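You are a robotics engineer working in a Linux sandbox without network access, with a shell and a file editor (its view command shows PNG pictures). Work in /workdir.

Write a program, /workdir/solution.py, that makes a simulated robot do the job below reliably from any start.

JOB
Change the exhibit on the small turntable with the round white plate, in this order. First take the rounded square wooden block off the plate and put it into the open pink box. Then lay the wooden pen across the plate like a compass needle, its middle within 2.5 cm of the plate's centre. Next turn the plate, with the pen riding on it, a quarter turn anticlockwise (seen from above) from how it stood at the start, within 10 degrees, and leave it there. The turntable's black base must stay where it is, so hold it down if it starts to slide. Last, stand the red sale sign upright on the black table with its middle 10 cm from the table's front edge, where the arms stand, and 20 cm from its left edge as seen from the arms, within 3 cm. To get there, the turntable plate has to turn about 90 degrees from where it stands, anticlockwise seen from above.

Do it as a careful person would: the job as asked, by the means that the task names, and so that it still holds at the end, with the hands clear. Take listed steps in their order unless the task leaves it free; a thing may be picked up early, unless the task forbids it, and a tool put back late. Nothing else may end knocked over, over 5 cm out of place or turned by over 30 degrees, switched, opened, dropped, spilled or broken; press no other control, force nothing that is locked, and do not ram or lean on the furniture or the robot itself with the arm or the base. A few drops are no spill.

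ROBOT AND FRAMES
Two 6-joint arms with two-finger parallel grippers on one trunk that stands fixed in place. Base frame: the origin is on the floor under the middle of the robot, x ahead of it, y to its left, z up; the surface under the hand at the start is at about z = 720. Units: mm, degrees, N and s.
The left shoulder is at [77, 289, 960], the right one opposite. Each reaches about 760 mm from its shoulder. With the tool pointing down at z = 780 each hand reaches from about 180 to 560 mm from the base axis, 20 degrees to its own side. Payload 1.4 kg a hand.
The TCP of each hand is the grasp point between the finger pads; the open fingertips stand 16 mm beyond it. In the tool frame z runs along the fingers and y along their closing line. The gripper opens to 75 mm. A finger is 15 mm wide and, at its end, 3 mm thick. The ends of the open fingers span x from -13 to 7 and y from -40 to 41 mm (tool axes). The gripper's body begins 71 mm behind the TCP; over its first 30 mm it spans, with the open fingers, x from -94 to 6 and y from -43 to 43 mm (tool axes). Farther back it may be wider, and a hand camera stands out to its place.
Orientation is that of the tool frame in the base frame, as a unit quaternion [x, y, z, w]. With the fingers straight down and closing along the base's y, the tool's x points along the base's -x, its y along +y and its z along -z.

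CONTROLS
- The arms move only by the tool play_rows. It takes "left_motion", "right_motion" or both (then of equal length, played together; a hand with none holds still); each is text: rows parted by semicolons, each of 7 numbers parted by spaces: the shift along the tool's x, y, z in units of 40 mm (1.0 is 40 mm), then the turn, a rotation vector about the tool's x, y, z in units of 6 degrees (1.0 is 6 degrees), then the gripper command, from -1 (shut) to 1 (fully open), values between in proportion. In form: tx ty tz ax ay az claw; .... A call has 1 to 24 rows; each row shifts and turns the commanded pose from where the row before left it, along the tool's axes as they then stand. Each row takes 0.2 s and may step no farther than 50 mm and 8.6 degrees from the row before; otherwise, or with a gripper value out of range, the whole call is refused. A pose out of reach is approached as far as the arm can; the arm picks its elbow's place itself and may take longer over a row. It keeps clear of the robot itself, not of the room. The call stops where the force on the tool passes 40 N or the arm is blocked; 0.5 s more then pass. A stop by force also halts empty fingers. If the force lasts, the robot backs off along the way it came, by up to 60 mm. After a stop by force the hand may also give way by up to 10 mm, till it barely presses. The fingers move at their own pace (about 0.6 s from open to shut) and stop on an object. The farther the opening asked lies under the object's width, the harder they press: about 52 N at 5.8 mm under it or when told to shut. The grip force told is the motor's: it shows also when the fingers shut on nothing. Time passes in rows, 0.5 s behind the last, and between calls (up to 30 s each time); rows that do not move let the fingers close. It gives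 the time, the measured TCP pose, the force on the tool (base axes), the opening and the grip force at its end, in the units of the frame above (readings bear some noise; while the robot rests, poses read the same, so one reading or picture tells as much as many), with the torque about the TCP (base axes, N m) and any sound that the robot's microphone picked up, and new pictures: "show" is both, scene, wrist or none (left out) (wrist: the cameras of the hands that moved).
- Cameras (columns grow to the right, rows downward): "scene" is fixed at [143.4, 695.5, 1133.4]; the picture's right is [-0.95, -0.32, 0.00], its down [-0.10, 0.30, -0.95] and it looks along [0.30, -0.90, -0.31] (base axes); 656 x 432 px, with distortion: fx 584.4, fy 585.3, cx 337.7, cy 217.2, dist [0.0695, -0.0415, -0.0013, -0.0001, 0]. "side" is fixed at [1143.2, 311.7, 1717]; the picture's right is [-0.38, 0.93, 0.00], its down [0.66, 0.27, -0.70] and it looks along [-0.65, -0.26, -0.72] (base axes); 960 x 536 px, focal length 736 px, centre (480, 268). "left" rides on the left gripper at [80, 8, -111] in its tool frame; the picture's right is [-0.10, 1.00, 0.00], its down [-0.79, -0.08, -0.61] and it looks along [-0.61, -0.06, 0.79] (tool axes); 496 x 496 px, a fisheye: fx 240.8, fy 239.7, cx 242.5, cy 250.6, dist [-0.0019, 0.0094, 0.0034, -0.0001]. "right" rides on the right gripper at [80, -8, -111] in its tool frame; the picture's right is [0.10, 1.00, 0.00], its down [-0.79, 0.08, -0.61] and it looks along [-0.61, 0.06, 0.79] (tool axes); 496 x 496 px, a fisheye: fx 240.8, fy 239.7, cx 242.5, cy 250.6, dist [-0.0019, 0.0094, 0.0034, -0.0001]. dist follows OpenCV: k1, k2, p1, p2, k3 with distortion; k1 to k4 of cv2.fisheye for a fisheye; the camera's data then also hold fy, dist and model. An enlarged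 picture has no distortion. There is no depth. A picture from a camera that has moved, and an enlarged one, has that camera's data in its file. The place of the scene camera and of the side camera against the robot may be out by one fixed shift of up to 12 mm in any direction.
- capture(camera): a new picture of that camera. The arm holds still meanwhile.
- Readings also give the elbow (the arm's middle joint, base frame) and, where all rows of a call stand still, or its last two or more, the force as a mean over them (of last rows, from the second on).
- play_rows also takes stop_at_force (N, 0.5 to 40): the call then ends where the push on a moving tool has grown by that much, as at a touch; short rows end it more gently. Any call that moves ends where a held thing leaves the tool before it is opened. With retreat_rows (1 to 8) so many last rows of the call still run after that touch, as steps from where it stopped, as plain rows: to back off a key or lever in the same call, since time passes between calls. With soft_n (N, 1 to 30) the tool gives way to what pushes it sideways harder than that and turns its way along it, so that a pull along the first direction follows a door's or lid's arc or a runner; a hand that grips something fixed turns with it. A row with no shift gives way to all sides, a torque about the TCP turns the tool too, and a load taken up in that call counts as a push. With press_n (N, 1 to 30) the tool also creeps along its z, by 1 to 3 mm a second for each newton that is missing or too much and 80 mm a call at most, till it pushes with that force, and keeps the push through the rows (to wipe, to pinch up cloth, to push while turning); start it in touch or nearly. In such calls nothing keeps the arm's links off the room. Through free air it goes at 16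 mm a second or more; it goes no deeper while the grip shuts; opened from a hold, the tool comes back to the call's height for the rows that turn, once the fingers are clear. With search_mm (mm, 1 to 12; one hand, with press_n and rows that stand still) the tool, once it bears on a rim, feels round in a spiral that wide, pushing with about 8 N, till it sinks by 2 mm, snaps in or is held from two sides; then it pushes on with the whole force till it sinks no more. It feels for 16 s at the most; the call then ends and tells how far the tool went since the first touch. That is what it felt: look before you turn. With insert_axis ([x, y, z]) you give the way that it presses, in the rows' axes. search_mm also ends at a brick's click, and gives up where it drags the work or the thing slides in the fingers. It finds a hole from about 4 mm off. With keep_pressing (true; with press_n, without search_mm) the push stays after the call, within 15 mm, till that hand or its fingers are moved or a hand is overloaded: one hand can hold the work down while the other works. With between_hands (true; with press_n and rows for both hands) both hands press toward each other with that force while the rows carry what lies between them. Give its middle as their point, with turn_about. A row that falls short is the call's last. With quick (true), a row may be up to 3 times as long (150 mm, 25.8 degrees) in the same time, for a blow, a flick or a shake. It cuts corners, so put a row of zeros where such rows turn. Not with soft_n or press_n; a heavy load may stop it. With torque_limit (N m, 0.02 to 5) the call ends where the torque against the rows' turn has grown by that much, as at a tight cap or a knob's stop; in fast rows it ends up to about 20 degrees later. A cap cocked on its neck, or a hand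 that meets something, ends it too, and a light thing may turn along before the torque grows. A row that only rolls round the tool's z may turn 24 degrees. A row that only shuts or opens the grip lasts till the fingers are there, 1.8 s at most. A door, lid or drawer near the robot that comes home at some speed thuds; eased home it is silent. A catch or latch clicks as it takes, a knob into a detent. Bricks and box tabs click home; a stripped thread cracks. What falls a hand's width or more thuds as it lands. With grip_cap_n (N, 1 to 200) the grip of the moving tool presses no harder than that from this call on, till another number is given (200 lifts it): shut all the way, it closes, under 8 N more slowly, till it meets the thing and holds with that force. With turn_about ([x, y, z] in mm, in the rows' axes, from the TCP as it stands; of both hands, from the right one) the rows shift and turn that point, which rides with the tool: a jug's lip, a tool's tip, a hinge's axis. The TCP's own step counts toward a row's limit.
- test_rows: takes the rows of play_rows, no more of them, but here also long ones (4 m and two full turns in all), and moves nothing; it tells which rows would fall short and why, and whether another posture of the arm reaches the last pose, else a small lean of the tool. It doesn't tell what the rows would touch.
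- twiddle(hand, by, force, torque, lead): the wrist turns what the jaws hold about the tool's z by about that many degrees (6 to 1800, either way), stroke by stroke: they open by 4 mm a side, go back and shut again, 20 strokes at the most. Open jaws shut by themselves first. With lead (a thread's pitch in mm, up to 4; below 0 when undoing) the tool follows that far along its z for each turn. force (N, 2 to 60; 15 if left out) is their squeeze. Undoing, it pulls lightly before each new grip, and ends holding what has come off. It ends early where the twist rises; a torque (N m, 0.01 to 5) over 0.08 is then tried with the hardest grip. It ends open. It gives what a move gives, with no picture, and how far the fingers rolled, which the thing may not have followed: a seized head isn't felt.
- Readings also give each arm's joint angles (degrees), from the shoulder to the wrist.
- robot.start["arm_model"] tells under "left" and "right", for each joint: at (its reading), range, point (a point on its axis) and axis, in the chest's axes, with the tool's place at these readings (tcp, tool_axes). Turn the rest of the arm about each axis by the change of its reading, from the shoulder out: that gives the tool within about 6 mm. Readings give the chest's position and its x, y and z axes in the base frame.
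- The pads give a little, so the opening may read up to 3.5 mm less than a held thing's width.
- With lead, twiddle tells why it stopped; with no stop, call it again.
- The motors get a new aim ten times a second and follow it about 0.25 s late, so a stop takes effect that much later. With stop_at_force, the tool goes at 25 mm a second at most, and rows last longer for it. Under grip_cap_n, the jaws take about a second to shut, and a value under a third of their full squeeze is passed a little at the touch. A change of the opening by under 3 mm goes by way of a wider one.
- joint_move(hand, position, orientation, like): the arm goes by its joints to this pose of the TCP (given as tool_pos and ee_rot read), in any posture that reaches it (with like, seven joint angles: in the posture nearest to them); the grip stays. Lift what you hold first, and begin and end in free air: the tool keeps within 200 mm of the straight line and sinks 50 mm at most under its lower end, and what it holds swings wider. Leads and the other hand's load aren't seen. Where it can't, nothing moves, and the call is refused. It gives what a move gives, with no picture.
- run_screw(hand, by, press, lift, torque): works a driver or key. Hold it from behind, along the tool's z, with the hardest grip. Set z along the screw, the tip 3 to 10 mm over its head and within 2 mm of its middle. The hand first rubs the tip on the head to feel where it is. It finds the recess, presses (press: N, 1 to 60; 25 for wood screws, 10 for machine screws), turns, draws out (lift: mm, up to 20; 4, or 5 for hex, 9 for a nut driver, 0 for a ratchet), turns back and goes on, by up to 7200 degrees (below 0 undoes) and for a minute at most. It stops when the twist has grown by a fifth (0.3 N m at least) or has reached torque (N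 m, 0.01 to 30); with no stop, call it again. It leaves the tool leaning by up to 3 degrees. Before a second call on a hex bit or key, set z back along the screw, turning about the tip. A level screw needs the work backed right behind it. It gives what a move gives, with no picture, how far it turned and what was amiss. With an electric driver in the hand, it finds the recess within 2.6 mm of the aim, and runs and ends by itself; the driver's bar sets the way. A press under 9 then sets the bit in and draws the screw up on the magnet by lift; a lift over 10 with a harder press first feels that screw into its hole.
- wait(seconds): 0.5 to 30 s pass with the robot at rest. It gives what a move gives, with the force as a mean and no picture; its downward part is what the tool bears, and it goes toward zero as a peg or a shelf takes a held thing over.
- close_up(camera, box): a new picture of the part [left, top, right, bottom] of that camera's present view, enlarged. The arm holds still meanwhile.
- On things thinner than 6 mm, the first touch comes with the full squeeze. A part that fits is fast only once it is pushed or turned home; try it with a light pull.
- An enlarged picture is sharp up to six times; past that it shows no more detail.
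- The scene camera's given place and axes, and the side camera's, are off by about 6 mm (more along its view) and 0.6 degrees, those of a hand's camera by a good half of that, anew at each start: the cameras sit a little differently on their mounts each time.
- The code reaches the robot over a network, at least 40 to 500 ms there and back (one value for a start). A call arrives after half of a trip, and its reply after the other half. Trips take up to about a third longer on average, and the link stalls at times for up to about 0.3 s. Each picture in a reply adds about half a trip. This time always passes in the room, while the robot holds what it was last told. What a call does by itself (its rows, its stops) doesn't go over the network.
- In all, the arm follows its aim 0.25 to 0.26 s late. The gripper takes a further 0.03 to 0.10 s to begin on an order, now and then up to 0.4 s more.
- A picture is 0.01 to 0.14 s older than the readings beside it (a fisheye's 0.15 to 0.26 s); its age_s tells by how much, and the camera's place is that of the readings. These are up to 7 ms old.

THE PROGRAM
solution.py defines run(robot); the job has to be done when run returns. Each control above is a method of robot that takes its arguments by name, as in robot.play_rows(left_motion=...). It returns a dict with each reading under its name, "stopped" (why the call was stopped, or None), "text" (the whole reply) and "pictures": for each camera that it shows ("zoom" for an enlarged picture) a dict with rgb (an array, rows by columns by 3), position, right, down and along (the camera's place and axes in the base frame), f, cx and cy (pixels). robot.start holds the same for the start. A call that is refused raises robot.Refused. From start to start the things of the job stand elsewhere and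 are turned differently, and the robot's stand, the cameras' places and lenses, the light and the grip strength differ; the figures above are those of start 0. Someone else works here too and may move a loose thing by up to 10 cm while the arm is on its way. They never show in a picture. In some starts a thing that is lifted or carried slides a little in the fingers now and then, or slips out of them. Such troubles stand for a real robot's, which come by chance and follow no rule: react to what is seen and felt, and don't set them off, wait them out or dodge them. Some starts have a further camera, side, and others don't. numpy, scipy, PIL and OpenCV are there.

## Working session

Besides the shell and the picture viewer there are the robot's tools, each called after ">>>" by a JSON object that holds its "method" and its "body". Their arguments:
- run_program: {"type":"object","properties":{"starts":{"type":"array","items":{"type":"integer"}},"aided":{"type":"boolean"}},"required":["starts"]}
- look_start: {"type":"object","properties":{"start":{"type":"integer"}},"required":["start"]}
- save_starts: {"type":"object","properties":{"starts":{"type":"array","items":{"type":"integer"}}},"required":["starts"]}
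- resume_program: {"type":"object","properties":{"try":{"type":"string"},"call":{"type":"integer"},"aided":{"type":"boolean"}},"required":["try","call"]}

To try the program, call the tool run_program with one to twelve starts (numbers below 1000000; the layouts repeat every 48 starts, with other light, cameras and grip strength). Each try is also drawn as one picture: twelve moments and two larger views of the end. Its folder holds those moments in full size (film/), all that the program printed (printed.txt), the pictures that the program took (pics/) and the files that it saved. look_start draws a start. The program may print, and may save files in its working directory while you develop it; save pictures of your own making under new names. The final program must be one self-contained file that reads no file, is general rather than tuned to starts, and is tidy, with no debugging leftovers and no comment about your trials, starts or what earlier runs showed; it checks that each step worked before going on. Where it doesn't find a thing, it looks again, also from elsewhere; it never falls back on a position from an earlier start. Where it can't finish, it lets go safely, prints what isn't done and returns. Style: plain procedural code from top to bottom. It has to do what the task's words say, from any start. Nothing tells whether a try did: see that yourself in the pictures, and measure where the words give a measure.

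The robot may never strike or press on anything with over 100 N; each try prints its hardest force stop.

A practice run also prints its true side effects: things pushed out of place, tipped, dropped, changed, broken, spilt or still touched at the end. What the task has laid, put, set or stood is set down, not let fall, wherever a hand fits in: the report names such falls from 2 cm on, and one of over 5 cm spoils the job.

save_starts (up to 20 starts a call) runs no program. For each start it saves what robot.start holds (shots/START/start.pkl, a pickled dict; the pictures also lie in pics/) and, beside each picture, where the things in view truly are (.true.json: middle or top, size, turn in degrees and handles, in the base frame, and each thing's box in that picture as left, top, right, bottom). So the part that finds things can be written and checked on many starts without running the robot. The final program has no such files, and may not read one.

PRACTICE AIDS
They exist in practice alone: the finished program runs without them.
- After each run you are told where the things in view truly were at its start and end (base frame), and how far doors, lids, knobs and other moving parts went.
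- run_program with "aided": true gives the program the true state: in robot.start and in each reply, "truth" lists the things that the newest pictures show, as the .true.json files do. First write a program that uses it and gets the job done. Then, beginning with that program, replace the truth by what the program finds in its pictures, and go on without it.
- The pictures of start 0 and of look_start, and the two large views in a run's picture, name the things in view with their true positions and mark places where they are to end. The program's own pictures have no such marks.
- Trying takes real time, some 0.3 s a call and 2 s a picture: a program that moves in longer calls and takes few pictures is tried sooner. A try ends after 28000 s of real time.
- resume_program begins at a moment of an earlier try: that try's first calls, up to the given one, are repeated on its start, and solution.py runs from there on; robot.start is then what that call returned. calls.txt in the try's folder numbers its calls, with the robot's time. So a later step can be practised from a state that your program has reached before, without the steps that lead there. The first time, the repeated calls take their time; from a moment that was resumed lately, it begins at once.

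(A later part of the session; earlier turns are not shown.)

```bash
cd /workdir; ls; ls runs | tail -30; cat runs/028_start157/trace.txt | tail -80
```

```text
dev
pics
runs
shots
solution.py
src
start0
025_start1015
025_start1016
025_start1017
025_start1018
025_start1019
026_start142
026_start143
026_start144
026_start145
026_start146
026_start147
026_start148
026_start149
026_start150
026_start151
026_start152
026_start153
027_start142
028_start154
028_start155
028_start156
028_start157
028_start158
028_start159
028_start160
028_start161
028_start162
028_start163
028_start164
028_start165
73 LOOK set_to_rights>study
    plate q0.98 at [434.3 -99.1 762. ] yaw -0 tilt 0  TRUE [430.0, -100.0, 758.0] yaw None tilt None 0.3
    box q0.89 at [ 407.1 -309.9  720. ] yaw 76 tilt 0  TRUE [408.0, -314.0, 746.0] yaw 78.0 tilt 0 
    level [ 4.9 -2.1 -3.2]
74-74 r set_to_rights>study>travel>move 1 [ 439 -231  844] y-60 p25 err [0.9 0.6 0.3] 0.4 gap 75.1 F [-7 -2  0]
75 LOOK set_to_rights>study
    plate q0.99 at [ 440.8 -105.3  762. ] yaw -0 tilt 0  TRUE [430.0, -100.0, 758.0] yaw None tilt None 0.3
    box q0.92 at [ 408.9 -316.3  720. ] yaw 75 tilt 0  TRUE [408.0, -314.0, 746.0] yaw 78.0 tilt 0 
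    level [ 4.8 -1.4 -2.5]
## study q1.01 [ 424. -247.  761.] y-163 t57 TRUE ([420.0, -250.0, 765.0], -160.0, 56)
##   plan cost 109 width 7 grasp lean 40, release tilt 0 lean 25
76-77 r set_to_rights>travel>move 1 [ 435 -297  838] y49 p40 err [ 7.1  0.9 13.9] 2.8 gap 75.1 F [-5  4  7]
78 LOOK set_to_rights
    plate q0.88 at [438.9 -99.8 762. ] yaw -0 tilt 0  TRUE [430.0, -100.0, 758.0] yaw None tilt None 0.3
    level [-1.8 -2.3 -4.7]
79-80 r set_to_rights>move 1 [ 431 -283  815] y49 p40 err [16.8 -7.7 28.5] 5.9 gap 38.1 F [0 0 2]
## setback: the right arm was stopped: stopped in row 5 (right hand): the arm was blocked; the commanded pose is now the measured one
82-82 r clear_hands>let_go>move 1 [ 448 -297  922] y50 p38 err [ -4.4   3.  -23.7] 1.5 gap 75.1 F [-1  1 -2]
83-83 r clear_hands>park>travel>move 1 [ 320 -310  980] y0 p15 err [-1.1  0.2 -0.3] 0.7 gap 75.1 F [ 4 -2  1]
85-85 r set_to_rights>study>travel>move 1 [ 453 -180  828] y60 p10 err [ 0.1 -0.4  2.8] 0.2 gap 75.1 F [-5 -2  0]
86 LOOK set_to_rights>study
    plate q0.87 at [ 429.7 -100.6  762. ] yaw -0 tilt 0  TRUE [430.0, -100.0, 758.0] yaw None tilt None 0.3
    box q0.63 NOT FOUND  TRUE [408.0, -314.0, 746.0] yaw 78.0 tilt 0 
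    level [ 1.8 -0.4 -3.4]
87-87 r set_to_rights>study>travel>move 1 [ 412 -241  844] y80 p25 err [-0.6  0.8 -2.5] 0.5 gap 75.1 F [ 4  1 -1]
88 LOOK set_to_rights>study
    plate q0.91 at [ 431.4 -103.5  762. ] yaw -0 tilt 0  TRUE [430.0, -100.0, 758.0] yaw None tilt None 0.3
    box q0.71 at [ 400.5 -310.8  720. ] yaw 75 tilt 0  TRUE [408.0, -314.0, 746.0] yaw 78.0 tilt 0 
    level [ 3.2 -1.8 -3.6]
89-89 r set_to_rights>study>travel>move 1 [ 419 -222  844] y20 p25 err [-0.8  0.2 -0.9] 0.0 gap 75.1 F [ 2  0 -3]
90 LOOK set_to_rights>study
    plate q0.98 at [434.6 -99.1 762. ] yaw -0 tilt 0  TRUE [430.0, -100.0, 758.0] yaw None tilt None 0.3
    box q0.90 at [ 407.1 -310.   720. ] yaw 76 tilt 0  TRUE [408.0, -314.0, 746.0] yaw 78.0 tilt 0 
    level [ 5.  -2.1 -3.2]
91-91 r set_to_rights>study>travel>move 1 [ 439 -231  844] y-60 p25 err [1.  1.  1.7] 0.5 gap 75.1 F [-4 -2  0]
92 LOOK set_to_rights>study
    plate q0.99 at [ 440.7 -105.3  762. ] yaw -0 tilt 0  TRUE [430.0, -100.0, 758.0] yaw None tilt None 0.3
    box q0.92 at [ 409.7 -316.   720. ] yaw 75 tilt 0  TRUE [408.0, -314.0, 746.0] yaw 78.0 tilt 0 
    level [ 4.  -1.4 -2.4]
## study q1.01 [ 424. -247.  761.] y-162 t56 TRUE ([420.0, -250.0, 765.0], -160.0, 56)
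##   plan cost 108 width 7 grasp lean 40, release tilt 0 lean 25
93-94 r set_to_rights>travel>move 1 [ 435 -297  838] y49 p40 err [ 6.9  0.6 14. ] 2.6 gap 75.1 F [-5  4  8]
95 LOOK set_to_rights
    plate q0.89 at [438.5 -99.5 762. ] yaw -0 tilt 0  TRUE [430.0, -100.0, 758.0] yaw None tilt None 0.3
    level [-2.7 -2.2 -4.6]
96-97 r set_to_rights>move 1 [ 431 -283  815] y49 p40 err [15.4 -9.  30.5] 5.4 gap 38.1 F [2 0 2]
## setback: the right arm was stopped: stopped in row 3 (right hand): the arm was blocked (forearm on something outside); the commanded pose is now the measured one
99-99 r clear_hands>let_go>move 1 [ 447 -299  923] y50 p38 err [ -5.    3.4 -33.4] 1.8 gap 75.1 F [-1  2 -3]
100-100 r clear_hands>park>travel>move 1 [ 320 -310  980] y0 p15 err [0.6 1.  2.2] 1.1 gap 75.1 F [ 3 -1  1]
102-102 r set_to_rights>study>travel>move 1 [ 453 -179  828] y60 p10 err [-3.6  0.5 -1.4] 0.4 gap 75.1 F [-6 -3  1]
103 LOOK set_to_rights>study
    plate q0.86 at [ 429.3 -100.7  762. ] yaw -0 tilt 0  TRUE [430.0, -100.0, 758.0] yaw None tilt None 0.3
    box q0.05 NOT FOUND  TRUE [408.0, -314.0, 746.0] yaw 78.0 tilt 0 
    level [ 1.6 -0.4 -3.3]
104-104 r set_to_rights>study>travel>move 1 [ 412 -242  844] y80 p25 err [ 0.8 -0.2 -2.2] 0.4 gap 75.1 F [5 0 0]
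105 LOOK set_to_rights>study
    plate q0.91 at [ 431.3 -102.9  762. ] yaw -0 tilt 0  TRUE [430.0, -100.0, 758.0] yaw None tilt None 0.3
    box q0.71 at [ 400.6 -310.6  720. ] yaw 75 tilt 0  TRUE [408.0, -314.0, 746.0] yaw 78.0 tilt 0 
    level [ 3.1 -1.8 -3.5]
106-106 r set_to_rights>study>travel>move 1 [ 419 -222  844] y20 p25 err [-0.4 -1.1  0.6] 0.3 gap 75.1 F [4 0 0]
107 LOOK set_to_rights>study
    plate q0.98 at [434.5 -98.7 762. ] yaw -0 tilt 0  TRUE [430.0, -100.0, 758.0] yaw None tilt None 0.3
    box q0.89 at [ 407.2 -309.6  720. ] yaw 76 tilt 0  TRUE [408.0, -314.0, 746.0] yaw 78.0 tilt 0 
    level [ 4.8 -2.2 -3.2]
108-108 r set_to_rights>study>travel>move 1 [ 439 -230  844] y-60 p25 err [0.3 1.  1.1] 0.1 gap 75.1 F [-3 -2  0]
109 LOOK set_to_rights>study
    plate q0.99 at [ 440.7 -105.2  762. ] yaw -0 tilt 0  TRUE [430.0, -100.0, 758.0] yaw None tilt None 0.3
    box q0.92 at [ 409.7 -316.1  720. ] yaw 75 tilt 0  TRUE [408.0, -314.0, 746.0] yaw 78.0 tilt 0 
    level [ 4.1 -1.4 -2.4]
## study q1.02 [ 424. -246.  762.] y17 t57 TRUE ([420.0, -250.0, 765.0], -160.0, 56)
##   plan cost 106 width 7 grasp lean 40, release tilt 0 lean 25
110-111 r set_to_rights>travel>move 1 [ 435 -296  838] y49 p40 err [ 6.6  0.2 13.3] 2.9 gap 75.1 F [-6  4  7]
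112 LOOK set_to_rights
    plate q0.89 at [439.  -99.8 762. ] yaw -0 tilt 0  TRUE [430.0, -100.0, 758.0] yaw None tilt None 0.3
    level [-2.4 -2.2 -4.7]
113-113 r set_to_rights>move 1 [ 431 -284  815] y49 p40 err [14.2 -8.1 31. ] 5.2 gap 37.5 F [ 2 -1  1]
## setback: the right arm was stopped: stopped in row 5 (right hand): the arm was blocked; the commanded pose is now the measured one
115-115 r clear_hands>let_go>move 1 [ 446 -298  924] y50 p38 err [ -2.2   3.7 -27.4] 0.6 gap 74.5 F [ 0  1 -1]
116-116 r clear_hands>park>travel>move 1 [ 320 -310  980] y0 p15 err [-1.6 -0.7  1.6] 0.6 gap 74.5 F [ 2 -1  0]
## not done: box the block,  skip,  skip,  skip,  skip
```

```bash
cd /workdir; cat src/a_head.py; cat src/c_arm.py
```

```text
"""Change the exhibit on the turntable.

The block goes into the box, the pen onto the plate, the plate is turned a quarter turn and the sign is stood at its
place.  Everything is found with the hand cameras: the known outline of a thing is fitted to the picture, and the same
fit tells how far the hand truly leans and sags, which its readings don't.  Units are mm and degrees; a pose is a
4 x 4 matrix.
"""
from contextlib import suppress
from itertools import product
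from types import SimpleNamespace

import cv2
import numpy as np
from scipy.ndimage import gaussian_filter, gaussian_filter1d, grey_closing, grey_dilation, label, map_coordinates
from scipy.spatial import ConvexHull
from scipy.spatial.transform import Rotation

TABLE_Z = 720.0
PLATE_Z = 762.0
PLATE_RADIUS = 95.5
BOX_FLOOR_Z = 724.0
UP = np.array([0.0, 0.0, 1.0])


class Setback(Exception):
    """Something went otherwise than planned."""


# ---------------------------------------------------------------- poses

def frame(place=(0, 0, 0), yaw=0.0, pitch=0.0, roll=0.0):
    pose = np.eye(4)
    pose[:3, :3] = Rotation.from_euler("ZYX", [yaw, pitch, roll], degrees=True).as_matrix()
    pose[:3, 3] = place
    return pose


def twist(step):
    """The pose made of a shift and a rotation vector."""
    pose = np.eye(4)
    pose[:3, :3] = cv2.Rodrigues(np.radians(np.array(step[3:], float)))[0]
    pose[:3, 3] = step[:3]
    return pose


def untwist(pose):
    return np.r_[pose[:3, 3], Rotation.from_matrix(pose[:3, :3]).as_rotvec(degrees=True)]


def nudged(pose, step):
    """The pose shifted along, and turned in its place about, the base's axes."""
    moved = twist(step) @ pose
    moved[:3, 3] = pose[:3, 3] + step[:3]
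    return moved


def shifted(pose, shift):
    return nudged(pose, np.r_[shift, 0, 0, 0])


def levelled(pose, level):
    """The pose with its height, roll and pitch changed."""
    return nudged(pose, np.r_[0, 0, level, 0])


def inverse(pose):
    return np.linalg.inv(pose)


def carried(pose, points):
    return np.asarray(points, float) @ pose[:3, :3].T + pose[:3, 3]


def unit(vectors):
    return vectors / (np.linalg.norm(vectors, axis=-1, keepdims=True) + 1e-9)


def heading(vector):
    return np.degrees(np.arctan2(vector[1], vector[0]))


def toward(angle):
    return np.array([np.cos(np.radians(angle)), np.sin(np.radians(angle)), 0.0])


def wrapped(angle, period=360.0):
    return (angle + period / 2) % period - period / 2


def yaw_of(pose):
    return heading(pose[:3, 0])


def tilt_of(pose):
    return np.degrees(np.arccos(np.clip(pose[2, 2], -1, 1)))


def apart(one, other):
    """The distance between two poses, seen from above."""
    return np.linalg.norm(one[:2, 3] - other[:2, 3])


def distance_between(one, other):
    """The distance between two poses, where a degree counts as two mm."""
    step = untwist(inverse(one) @ other)
    return np.linalg.norm(np.r_[step[:3], 2 * step[3:]])


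# ---------------------------------------------------------------- shapes

def circle(radius, count=48):
    return radius * np.array([toward(a)[:2] for a in np.arange(count) * 360 / count])


def rounded(length, width, radius):
    return np.vstack([circle(radius, 24) + [i * (length / 2 - radius), j * (width / 2 - radius)]
                      for i in (-1, 1) for j in (-1, 1)])


def at_height(points, z):
    return np.c_[points, np.full(len(points), float(z))]


def lattice(xs, ys, zs):
    return np.array([(x, y, z) for x in xs for y in ys for z in zs], float)


def round_bar(sections):
    return np.vstack([np.c_[np.full(16, x), circle(radius, 16) + [0, 10.5]] for x, radius in sections])


def rim(length, width):
    xs, ys = np.linspace(-length / 2, length / 2, 15), np.linspace(-width / 2, width / 2, 9)
    return np.vstack([lattice(xs, ys[[0, -1]], [0]), lattice(xs[[0, -1]], ys, [0])])[:, :2]


def rest(pose=np.eye(4), grip=None, width=None, beyond=0):
    """A way that a thing can lie: its pose over its footprint, the point in the footprint's frame where the fingers
    take it, its width there, and how far their tips go beyond that point."""
    return SimpleNamespace(pose=pose, grip=grip, width=width, beyond=beyond)


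def rest_of(thing, pose):
    return max(thing.rests, key=lambda one: one.pose[2, :3] @ pose[2, :3])


def footprint(thing, pose):
    return pose @ inverse(rest_of(thing, pose).pose)


def lowest(thing, pose):
    return carried(pose, np.vstack([*thing.parts, thing.bulk]))[:, 2].min()


# A thing's frame has its origin in the middle of its foot and x along its length.  "parts" are convex and make up the
# outline in the pictures; "inside" and "outside" are points that show its colour and points that don't; "bulk" is what
# the arms keep away from; "turns" are the ways round that look much alike; "enough" is the quality that a fit needs.
# "leans" are the pitches and rolls that a fall may leave it in, and "stopovers" ways to put it down on its way upright.
PLATE = SimpleNamespace(
    name="plate", colour="pale", yaws=[0], turns=[0], enough=0.72, freedom=(20, 20, 0, 0, 0, 0), rests=[rest()],
    parts=[at_height(circle(PLATE_RADIUS), 0)],
    inside=at_height(np.vstack([circle(84, 24), circle(60, 12)]), 0), outside=at_height(circle(108, 32), 0),
    bulk=np.vstack([at_height(circle(PLATE_RADIUS), 0), at_height(circle(PLATE_RADIUS), -30),
                    at_height(np.vstack([circle(65, 24), circle(30, 12)]), 0),
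                    lattice((-125, -108), (-20, 0, 20), [-14])]))
BOX = SimpleNamespace(
    name="box", colour="pale", yaws=range(0, 180, 10), turns=[0], enough=0.7, freedom=(20, 20, 0, 0, 0, 12),
    rests=[rest()],
    parts=[lattice((-95.2, 95.2), (-55.2, 55.2), [52])],
    inside=lattice((-80, -40, 0, 40, 80), (-41, 0, 41), [52]),
    outside=np.vstack([lattice((-80, -40, 0, 40, 80), (-64, 64), [52]), lattice((-104, 104), (-40, 0, 40), [52])]),
    bulk=np.vstack([at_height(rim(188, 108), z) for z in (26, 52)]))
BLOCK = SimpleNamespace(
    name="block", colour="wood", yaws=range(0, 90, 10), turns=[0, 90], enough=0.65, freedom=(20, 20, 0, 0, 0, 15),
    rests=[rest(grip=(0, 0, 24.5), width=7)],
    leans=[(0, 0), (0, 45), (45, 0), (35, 35), (-35, 35), (0, 90), (90, 0), (0, 143), (122, 0), (0, 180)],
    stopovers=[rest(frame(pitch=tilt) @ frame((0, 0, -9), spin), grip=(0, 0, 0), width=62, beyond=beyond)
               for tilt in (0, 25, 40, 55, 90, 122) for spin in range(0, 360, 90) for beyond in (8, 0)],
    parts=[np.vstack([at_height(rounded(62, 62, 17.5), 0), at_height(rounded(62, 62, 17.5), 16),
                      at_height(rounded(58, 58, 15.5), 18)]),
           lattice((-18, 18), (-3.5, 3.5), (18, 39))],
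    inside=lattice((-20, 0, 20), (-20, 0, 20), [12]), outside=at_height(circle(50, 16), 12),
    bulk=np.vstack([at_height(circle(35, 16), 0), at_height(circle(35, 16), 18), lattice((-18, 0, 18), [0], [39])]))
PEN = SimpleNamespace(
    name="pen", colour="wood", yaws=range(0, 180, 10), turns=[0, 180], enough=0.7, freedom=(20, 20, 0, 0, 0, 12),
    rests=[rest(grip=(3, 0, 26), width=7)]
    + [rest(frame((0, 5 * side, 10.5), roll=103 * side) @ frame((0, 0, -10.5)), grip=(-33, 4 * side, 2), width=23)
       for side in (1, -1)],
    leans=list(product((-25, 0, 25), (-103, 0, 103))), stopovers=[],
    parts=[round_bar([(-79, 10.5), (60, 10.5), (86, 3)]), round_bar([(-92, 6), (-79, 6)]),
           lattice((-13, 33), (-3.5, 3.5), (19, 41))],
    inside=lattice(range(-70, 71, 14), (-4, 4), [14]),
    outside=np.vstack([lattice(range(-70, 71, 28), (-30, 30), [14]), lattice((-104, -114, 102, 112), (-4, 4), [14])]),
    bulk=np.vstack([lattice(range(-90, 91, 12), (-9, 9), (0, 19)), lattice((-13, 2, 18, 33), [0], [41])]))
SIGN = SimpleNamespace(
    name="sign", colour="red", yaws=range(0, 180, 10), turns=[0], enough=0.68, freedom=(20, 20, 0, 0, 0, 15),
    rests=[rest(grip=(0, 0, 136), width=6)],
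    parts=[lattice((-50, 50), (-3, 3), (95, 170))],
    inside=np.vstack([lattice((-42, -21, 0, 21, 42), [0], (103, 162)), lattice((-44, 44), [0], (122, 142))]),
    outside=np.vstack([lattice((-40, -20, 0, 20, 40), [0], (83, 182)), lattice((-62, 62), [0], (105, 132, 160))]),
    bulk=np.vstack([lattice(np.linspace(-50, 50, 9), [0], np.linspace(95, 170, 6)),
                    lattice([0], [0], range(15, 95, 15)), lattice((-40, 0, 40), (-30, 0, 30), [0])]))
# The table's frame is its front left corner, with x pointing away from the arms.  Its outline is that of the corner
# alone, and its bulk is the pane on its left edge and the near corner of the display case.
TABLE = SimpleNamespace(
    name="table", colour="table", yaws=range(-9, 10, 3), turns=[0], enough=0.78, freedom=(20, 20, 0, 0, 0, 6),
    rests=[rest()],
    parts=[lattice((0, 140), (-140, 0), [0])],
    inside=np.vstack([lattice([12], range(-15, -140, -15), [0]), lattice(range(15, 140, 15), [-12], [0])]),
    outside=np.vstack([lattice([-12], range(-15, -140, -15), [0]), lattice(range(15, 140, 15), [12], [0])]),
    bulk=np.vstack([lattice(range(250, 620, 30), [-8], range(40, 540, 30)),
                    lattice([312], range(-700, -980, -25), range(25, 226, 25)),
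                    lattice(range(337, 540, 25), [-700], range(25, 226, 25))]))
BEYOND_THE_TABLE = lattice(range(0, 141, 20), (15, 35, 55), [0]), lattice((-12, -24, -36), range(-10, -71, -12), [0])
THINGS = (PLATE, BOX, BLOCK, PEN, SIGN, TABLE)


# ---------------------------------------------------------------- arms

SHOULDERS = {"left": (60, 300, 960), "right": (60, -300, 960)}
UPPER_ARM, FOREARM, WRIST = 264.0, 252.2, 74.0
WRIST_TO_TOOL = np.array([44.0, 0.0, 166.4])
JOINT_RANGES = np.array([(-140, 140), (-88, 118), (-12, 161), (-74, 102), (-88, 88), (-118, 118)])
FINGERTIP = np.array([3.0, 0.0, 16.0])
OPEN = 75.0


def pointing(place, yaw, pitch):
    """The hand at a place, heading along yaw, with its fingers raised by pitch from straight down."""
    return frame(place, yaw, 180 - pitch)


def new_arm(name, readings):
    """level and white: see new_view.  lag: how far each joint trails its command.  load and hold: the thing in the
    fingers and its pose in the tool frame."""
    arm = SimpleNamespace(name=name, shoulder=np.array(SHOULDERS[name], float), level=np.array([-4.0, 0.0, 0.0]),
                          white=np.ones(3), lag=np.zeros(6), opening=OPEN, load=None, hold=None)
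    note(arm, readings)
    return arm


def note(arm, readings):
    arm.tool = frame(readings[arm.name + "_tool_pos"])
    arm.tool[:3, :3] = Rotation.from_quat(readings[arm.name + "_ee_rot"]).as_matrix()
    arm.gap = readings[arm.name + "_finger_gap"]
    arm.upthrust = readings[arm.name + "_wrist_force"][2]


def hand_of(arm):
    return levelled(arm.tool, arm.level)


def joints_for(arm, tool):
    """The joint angles for a pose of the tool, and how much of the arm's reach is to spare there."""
    wrist = carried(tool, -WRIST_TO_TOOL) - arm.shoulder
    turn = heading(wrist)
    fingers = tool[:3, 2] @ frame(yaw=turn)[:3, :3]
    lean, swing = heading(fingers[[2, 0]]) % 360, -np.degrees(np.arcsin(np.clip(fingers[1], -1, 1)))
    roll = yaw_of(inverse(frame(yaw=turn, pitch=lean, roll=swing)) @ tool)
    end = np.array([wrist[2], np.hypot(*wrist[:2]) - 20]) - WRIST * toward(lean)[:2]
    cosine = (end @ end - UPPER_ARM ** 2 - FOREARM ** 2) / (2 * UPPER_ARM * FOREARM)
    elbow = np.degrees(np.arccos(np.clip(cosine, -1, 1)))
    shoulder = heading(end) - heading(UPPER_ARM * toward(0) + FOREARM * toward(elbow))
    joints = np.array([turn, shoulder, elbow, lean - shoulder - elbow, swing, roll])
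    return joints, UPPER_ARM + FOREARM - np.linalg.norm(end)


def links(arm, joints):
    """The frames of the forearm, the wrist and the tool."""
    turn, shoulder, elbow, bend, swing, roll = joints
    upper_arm = frame(arm.shoulder, yaw=turn) @ frame((20, 0, 0), pitch=shoulder)
    forearm = upper_arm @ frame((0, 0, UPPER_ARM), pitch=elbow)
    wrist = forearm @ frame((0, 0, FOREARM), pitch=bend)
    return forearm, wrist, wrist @ frame((0, 0, WRIST), roll=swing) @ frame(yaw=roll) @ frame(WRIST_TO_TOOL)


def between(start, end, stride, turn=6.0):
    """Evenly spaced poses after the start, on the straight way to the end."""
    step = np.r_[end[:3, 3] - start[:3, 3], untwist(end @ inverse(start))[3:]]
    count = int(max(np.linalg.norm(step[:3]) / stride, np.linalg.norm(step[3:]) / turn)) + 1
    return [nudged(start, step * k / count) for k in range(1, count + 1)]


def play(robot, arm, steps, openings):
    rows = [" ".join(f"{value:.4f}" for value in (*step[:3] / 40, *step[3:] / 6, 2 * opening / OPEN - 1))
            for step, opening in zip(steps, openings)]
    arm.opening = openings[-1]
    for first in range(0, len(rows), 24):
        reply = robot.play_rows(**{arm.name + "_motion": "; ".join(rows[first:first + 24])})
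        note(arm, reply)
        if reply["stopped"]:
            arm.lag = np.zeros(6)
            raise Setback(f"the {arm.name} arm was stopped: {reply['stopped']}")


def follow(robot, arm, tools, opening):
    """Lead the tool through poses as it reads them.  Each joint is sent ahead by what friction makes it trail."""
    joints = joints_for(arm, arm.tool)[0]
    command, steps = links(arm, joints + arm.lag)[2], []
    for tool in tools:
        before, joints = joints, joints_for(arm, tool)[0]
        friction = np.array([0.18, 0.1 + apart(tool, frame(arm.shoulder)) / 850, 0.42, 0.3, 0.3, 0.25])
        arm.lag = np.clip(arm.lag + 4 * (joints - before), -friction, friction)
        for pose in between(command, links(arm, joints + arm.lag)[2], 45, 8):
            steps.append(untwist(inverse(command) @ pose))
            command = pose
    steps.append(np.zeros(6))
    play(robot, arm, steps, np.linspace(arm.opening, opening, len(steps) + 1)[1:])


def move(robot, arm, goals, stride=30.0, corrections=0, opening=None):
    """Take the hand through true poses in straight lines, by strides of so many mm."""
    tools = [arm.tool]
    for goal in goals:
        tools += between(tools[-1], levelled(goal, -arm.level), stride)
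    follow(robot, arm, tools[1:], arm.opening if opening is None else opening)
    for _ in range(corrections):
        if np.linalg.norm(arm.tool[:3, 3] - tools[-1][:3, 3]) > 2:
            follow(robot, arm, between(arm.tool, tools[-1], stride), arm.opening)


def grip(robot, arm, opening):
    play(robot, arm, np.zeros((3, 6)), [opening] * 3)


# ---------------------------------------------------------------- planning

def solid(corners):
    return np.unique(ConvexHull(corners).equations.round(4), axis=0)


FINGERS = {side: solid(finger_points(0, side)) for side in (1, -1)}
GRIPPER = [solid(lattice((6, -94), (-50, 50), (-58, -110))), solid(lattice((-8, -80), (-38, 38), (-110, -200))),
           solid(lattice((66, 108), (-28, 28), (-100, -144)))]
FOREARM_LINK = solid(lattice((-35, 35), (-35, 35), (0, FOREARM)))
WRIST_LINK = solid(lattice((-40, 40), (-42, 42), (-38, WRIST + 35)))
ROBOT_BEAM = lattice((130, 170), range(-420, 421, 15), (820, 850, 880))
IMPOSSIBLE = 100.0


def obstacles(places, without=()):
    return np.vstack([ROBOT_BEAM] + [carried(places[thing.name], thing.bulk) for thing in THINGS
                                     if thing.name in places and thing.name not in without])


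def awkwardness(arm, hand, cloud, opening, hold=None):
    """A cost that grows as the arm nears its limits, or as it or its load nears a cloud of points."""
    joints, spare = joints_for(arm, hand)
    margin = np.minimum(joints - JOINT_RANGES[:, 0], JOINT_RANGES[:, 1] - joints).min()
    cost = max(0, 1.15 - spare / 17) ** 2 + max(0, 1.15 - margin / 12) ** 2
    if cost > 4:
        return IMPOSSIBLE * cost
    forearm, wrist, _ = links(arm, joints)
    parts = [(forearm, FOREARM_LINK, 30), (wrist, WRIST_LINK, 30)] + [(hand, part, 25) for part in GRIPPER]
    parts += [(hand @ frame((0, side * opening / 2, 0)), FINGERS[side], 15) for side in FINGERS]
    if hold is not None:
        parts.append((hand @ hold, solid(arm.load.bulk), 25))
    shortfall = max(1.15 - (carried(inverse(pose), cloud) @ faces[:, :3].T + faces[:, 3]).max(axis=1).min() / room
                    for pose, faces, room in parts)
    return IMPOSSIBLE * (cost + max(0, shortfall) ** 2)


def option(cost, hands, opening, hold=None, **details):
    """A way to do something: what it costs in itself, and the poses that the hand has to take for it."""
    return SimpleNamespace(cost=cost, hands=hands, opening=opening, hold=hold, **details)


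def cheapest(arm, options, cloud, limit=IMPOSSIBLE):
    """The best option that is possible, with its awkwardness added to its cost, or None."""
    best = None
    for candidate in sorted(options, key=lambda one: one.cost):
        bound, worst = min(limit, best.cost - candidate.cost if best else np.inf), 0.0
        for hand in candidate.hands:
            if worst < bound:
                worst = max(worst, awkwardness(arm, hand, cloud, candidate.opening, candidate.hold))
        if worst < bound:
            candidate.cost += worst
            best = candidate
    return best


def needed(plan, purpose):
    if plan is None:
        raise Setback(f"the arm has no clear way to {purpose}")
    return plan


def raised(pose, height):
    """The pose, no lower than this height."""
    return shifted(pose, UP * max(0, height - pose[2, 3]))


def swing(arm, start, goal):
    """Poses on the way that turns all joints evenly."""
    return [links(arm, joints)[2] for joints in np.linspace(joints_for(arm, start)[0], joints_for(arm, goal)[0], 7)]


def along(start, corners):
    return [pose for one, other in zip([start] + corners, corners) for pose in between(one, other, 20, 10)]


def route(places, arm, start, goal):
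    """The corners of a clear way for the hand: straight if it can be, else over or round what is in between.  A load
    is kept low where it can be."""
    climb = 0.8 if arm.load else 0.12
    ways = [(0, [goal])]
    for rise in 0, 30, 60, 100, 140, 180:
        ends = [raised(pose, min(start[2, 3], goal[2, 3]) + rise) for pose in (start, goal)]
        ways += [(1 + climb * rise, ends + [goal]), (10 + climb * rise, swing(arm, *ends) + [goal])]
    straight = between(start, goal, 2, 2)
    for distance, angle, rise in product((30, 60, 100, 140), range(0, 360, 45), (0, 30, 70)):
        detour = shifted(straight[len(straight) // 2], distance * toward(angle) + rise * UP)
        ways.append((distance / 10 + 3 * climb * rise, [detour, goal]))
    for leeway in 12, 30, 60:
        options = [option(cost, [hand for hand in along(start, corners) if distance_between(hand, start) > leeway],
                          max(arm.gap, arm.opening), arm.hold, corners=corners) for cost, corners in ways]
        way = cheapest(arm, options, obstacles(places), IMPOSSIBLE + leeway - 10)
        if way:
            return way.corners
    raise Setback(f"the {arm.name} arm has no clear way")


def travel(robot, places, arm, goal, corrections=0):
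    move(robot, arm, route(places, arm, hand_of(arm), goal), 25 if arm.load else 35, corrections)
    if distance_between(hand_of(arm), goal) > 40:
        raise Setback(f"the {arm.name} arm doesn't get where it is sent")
```

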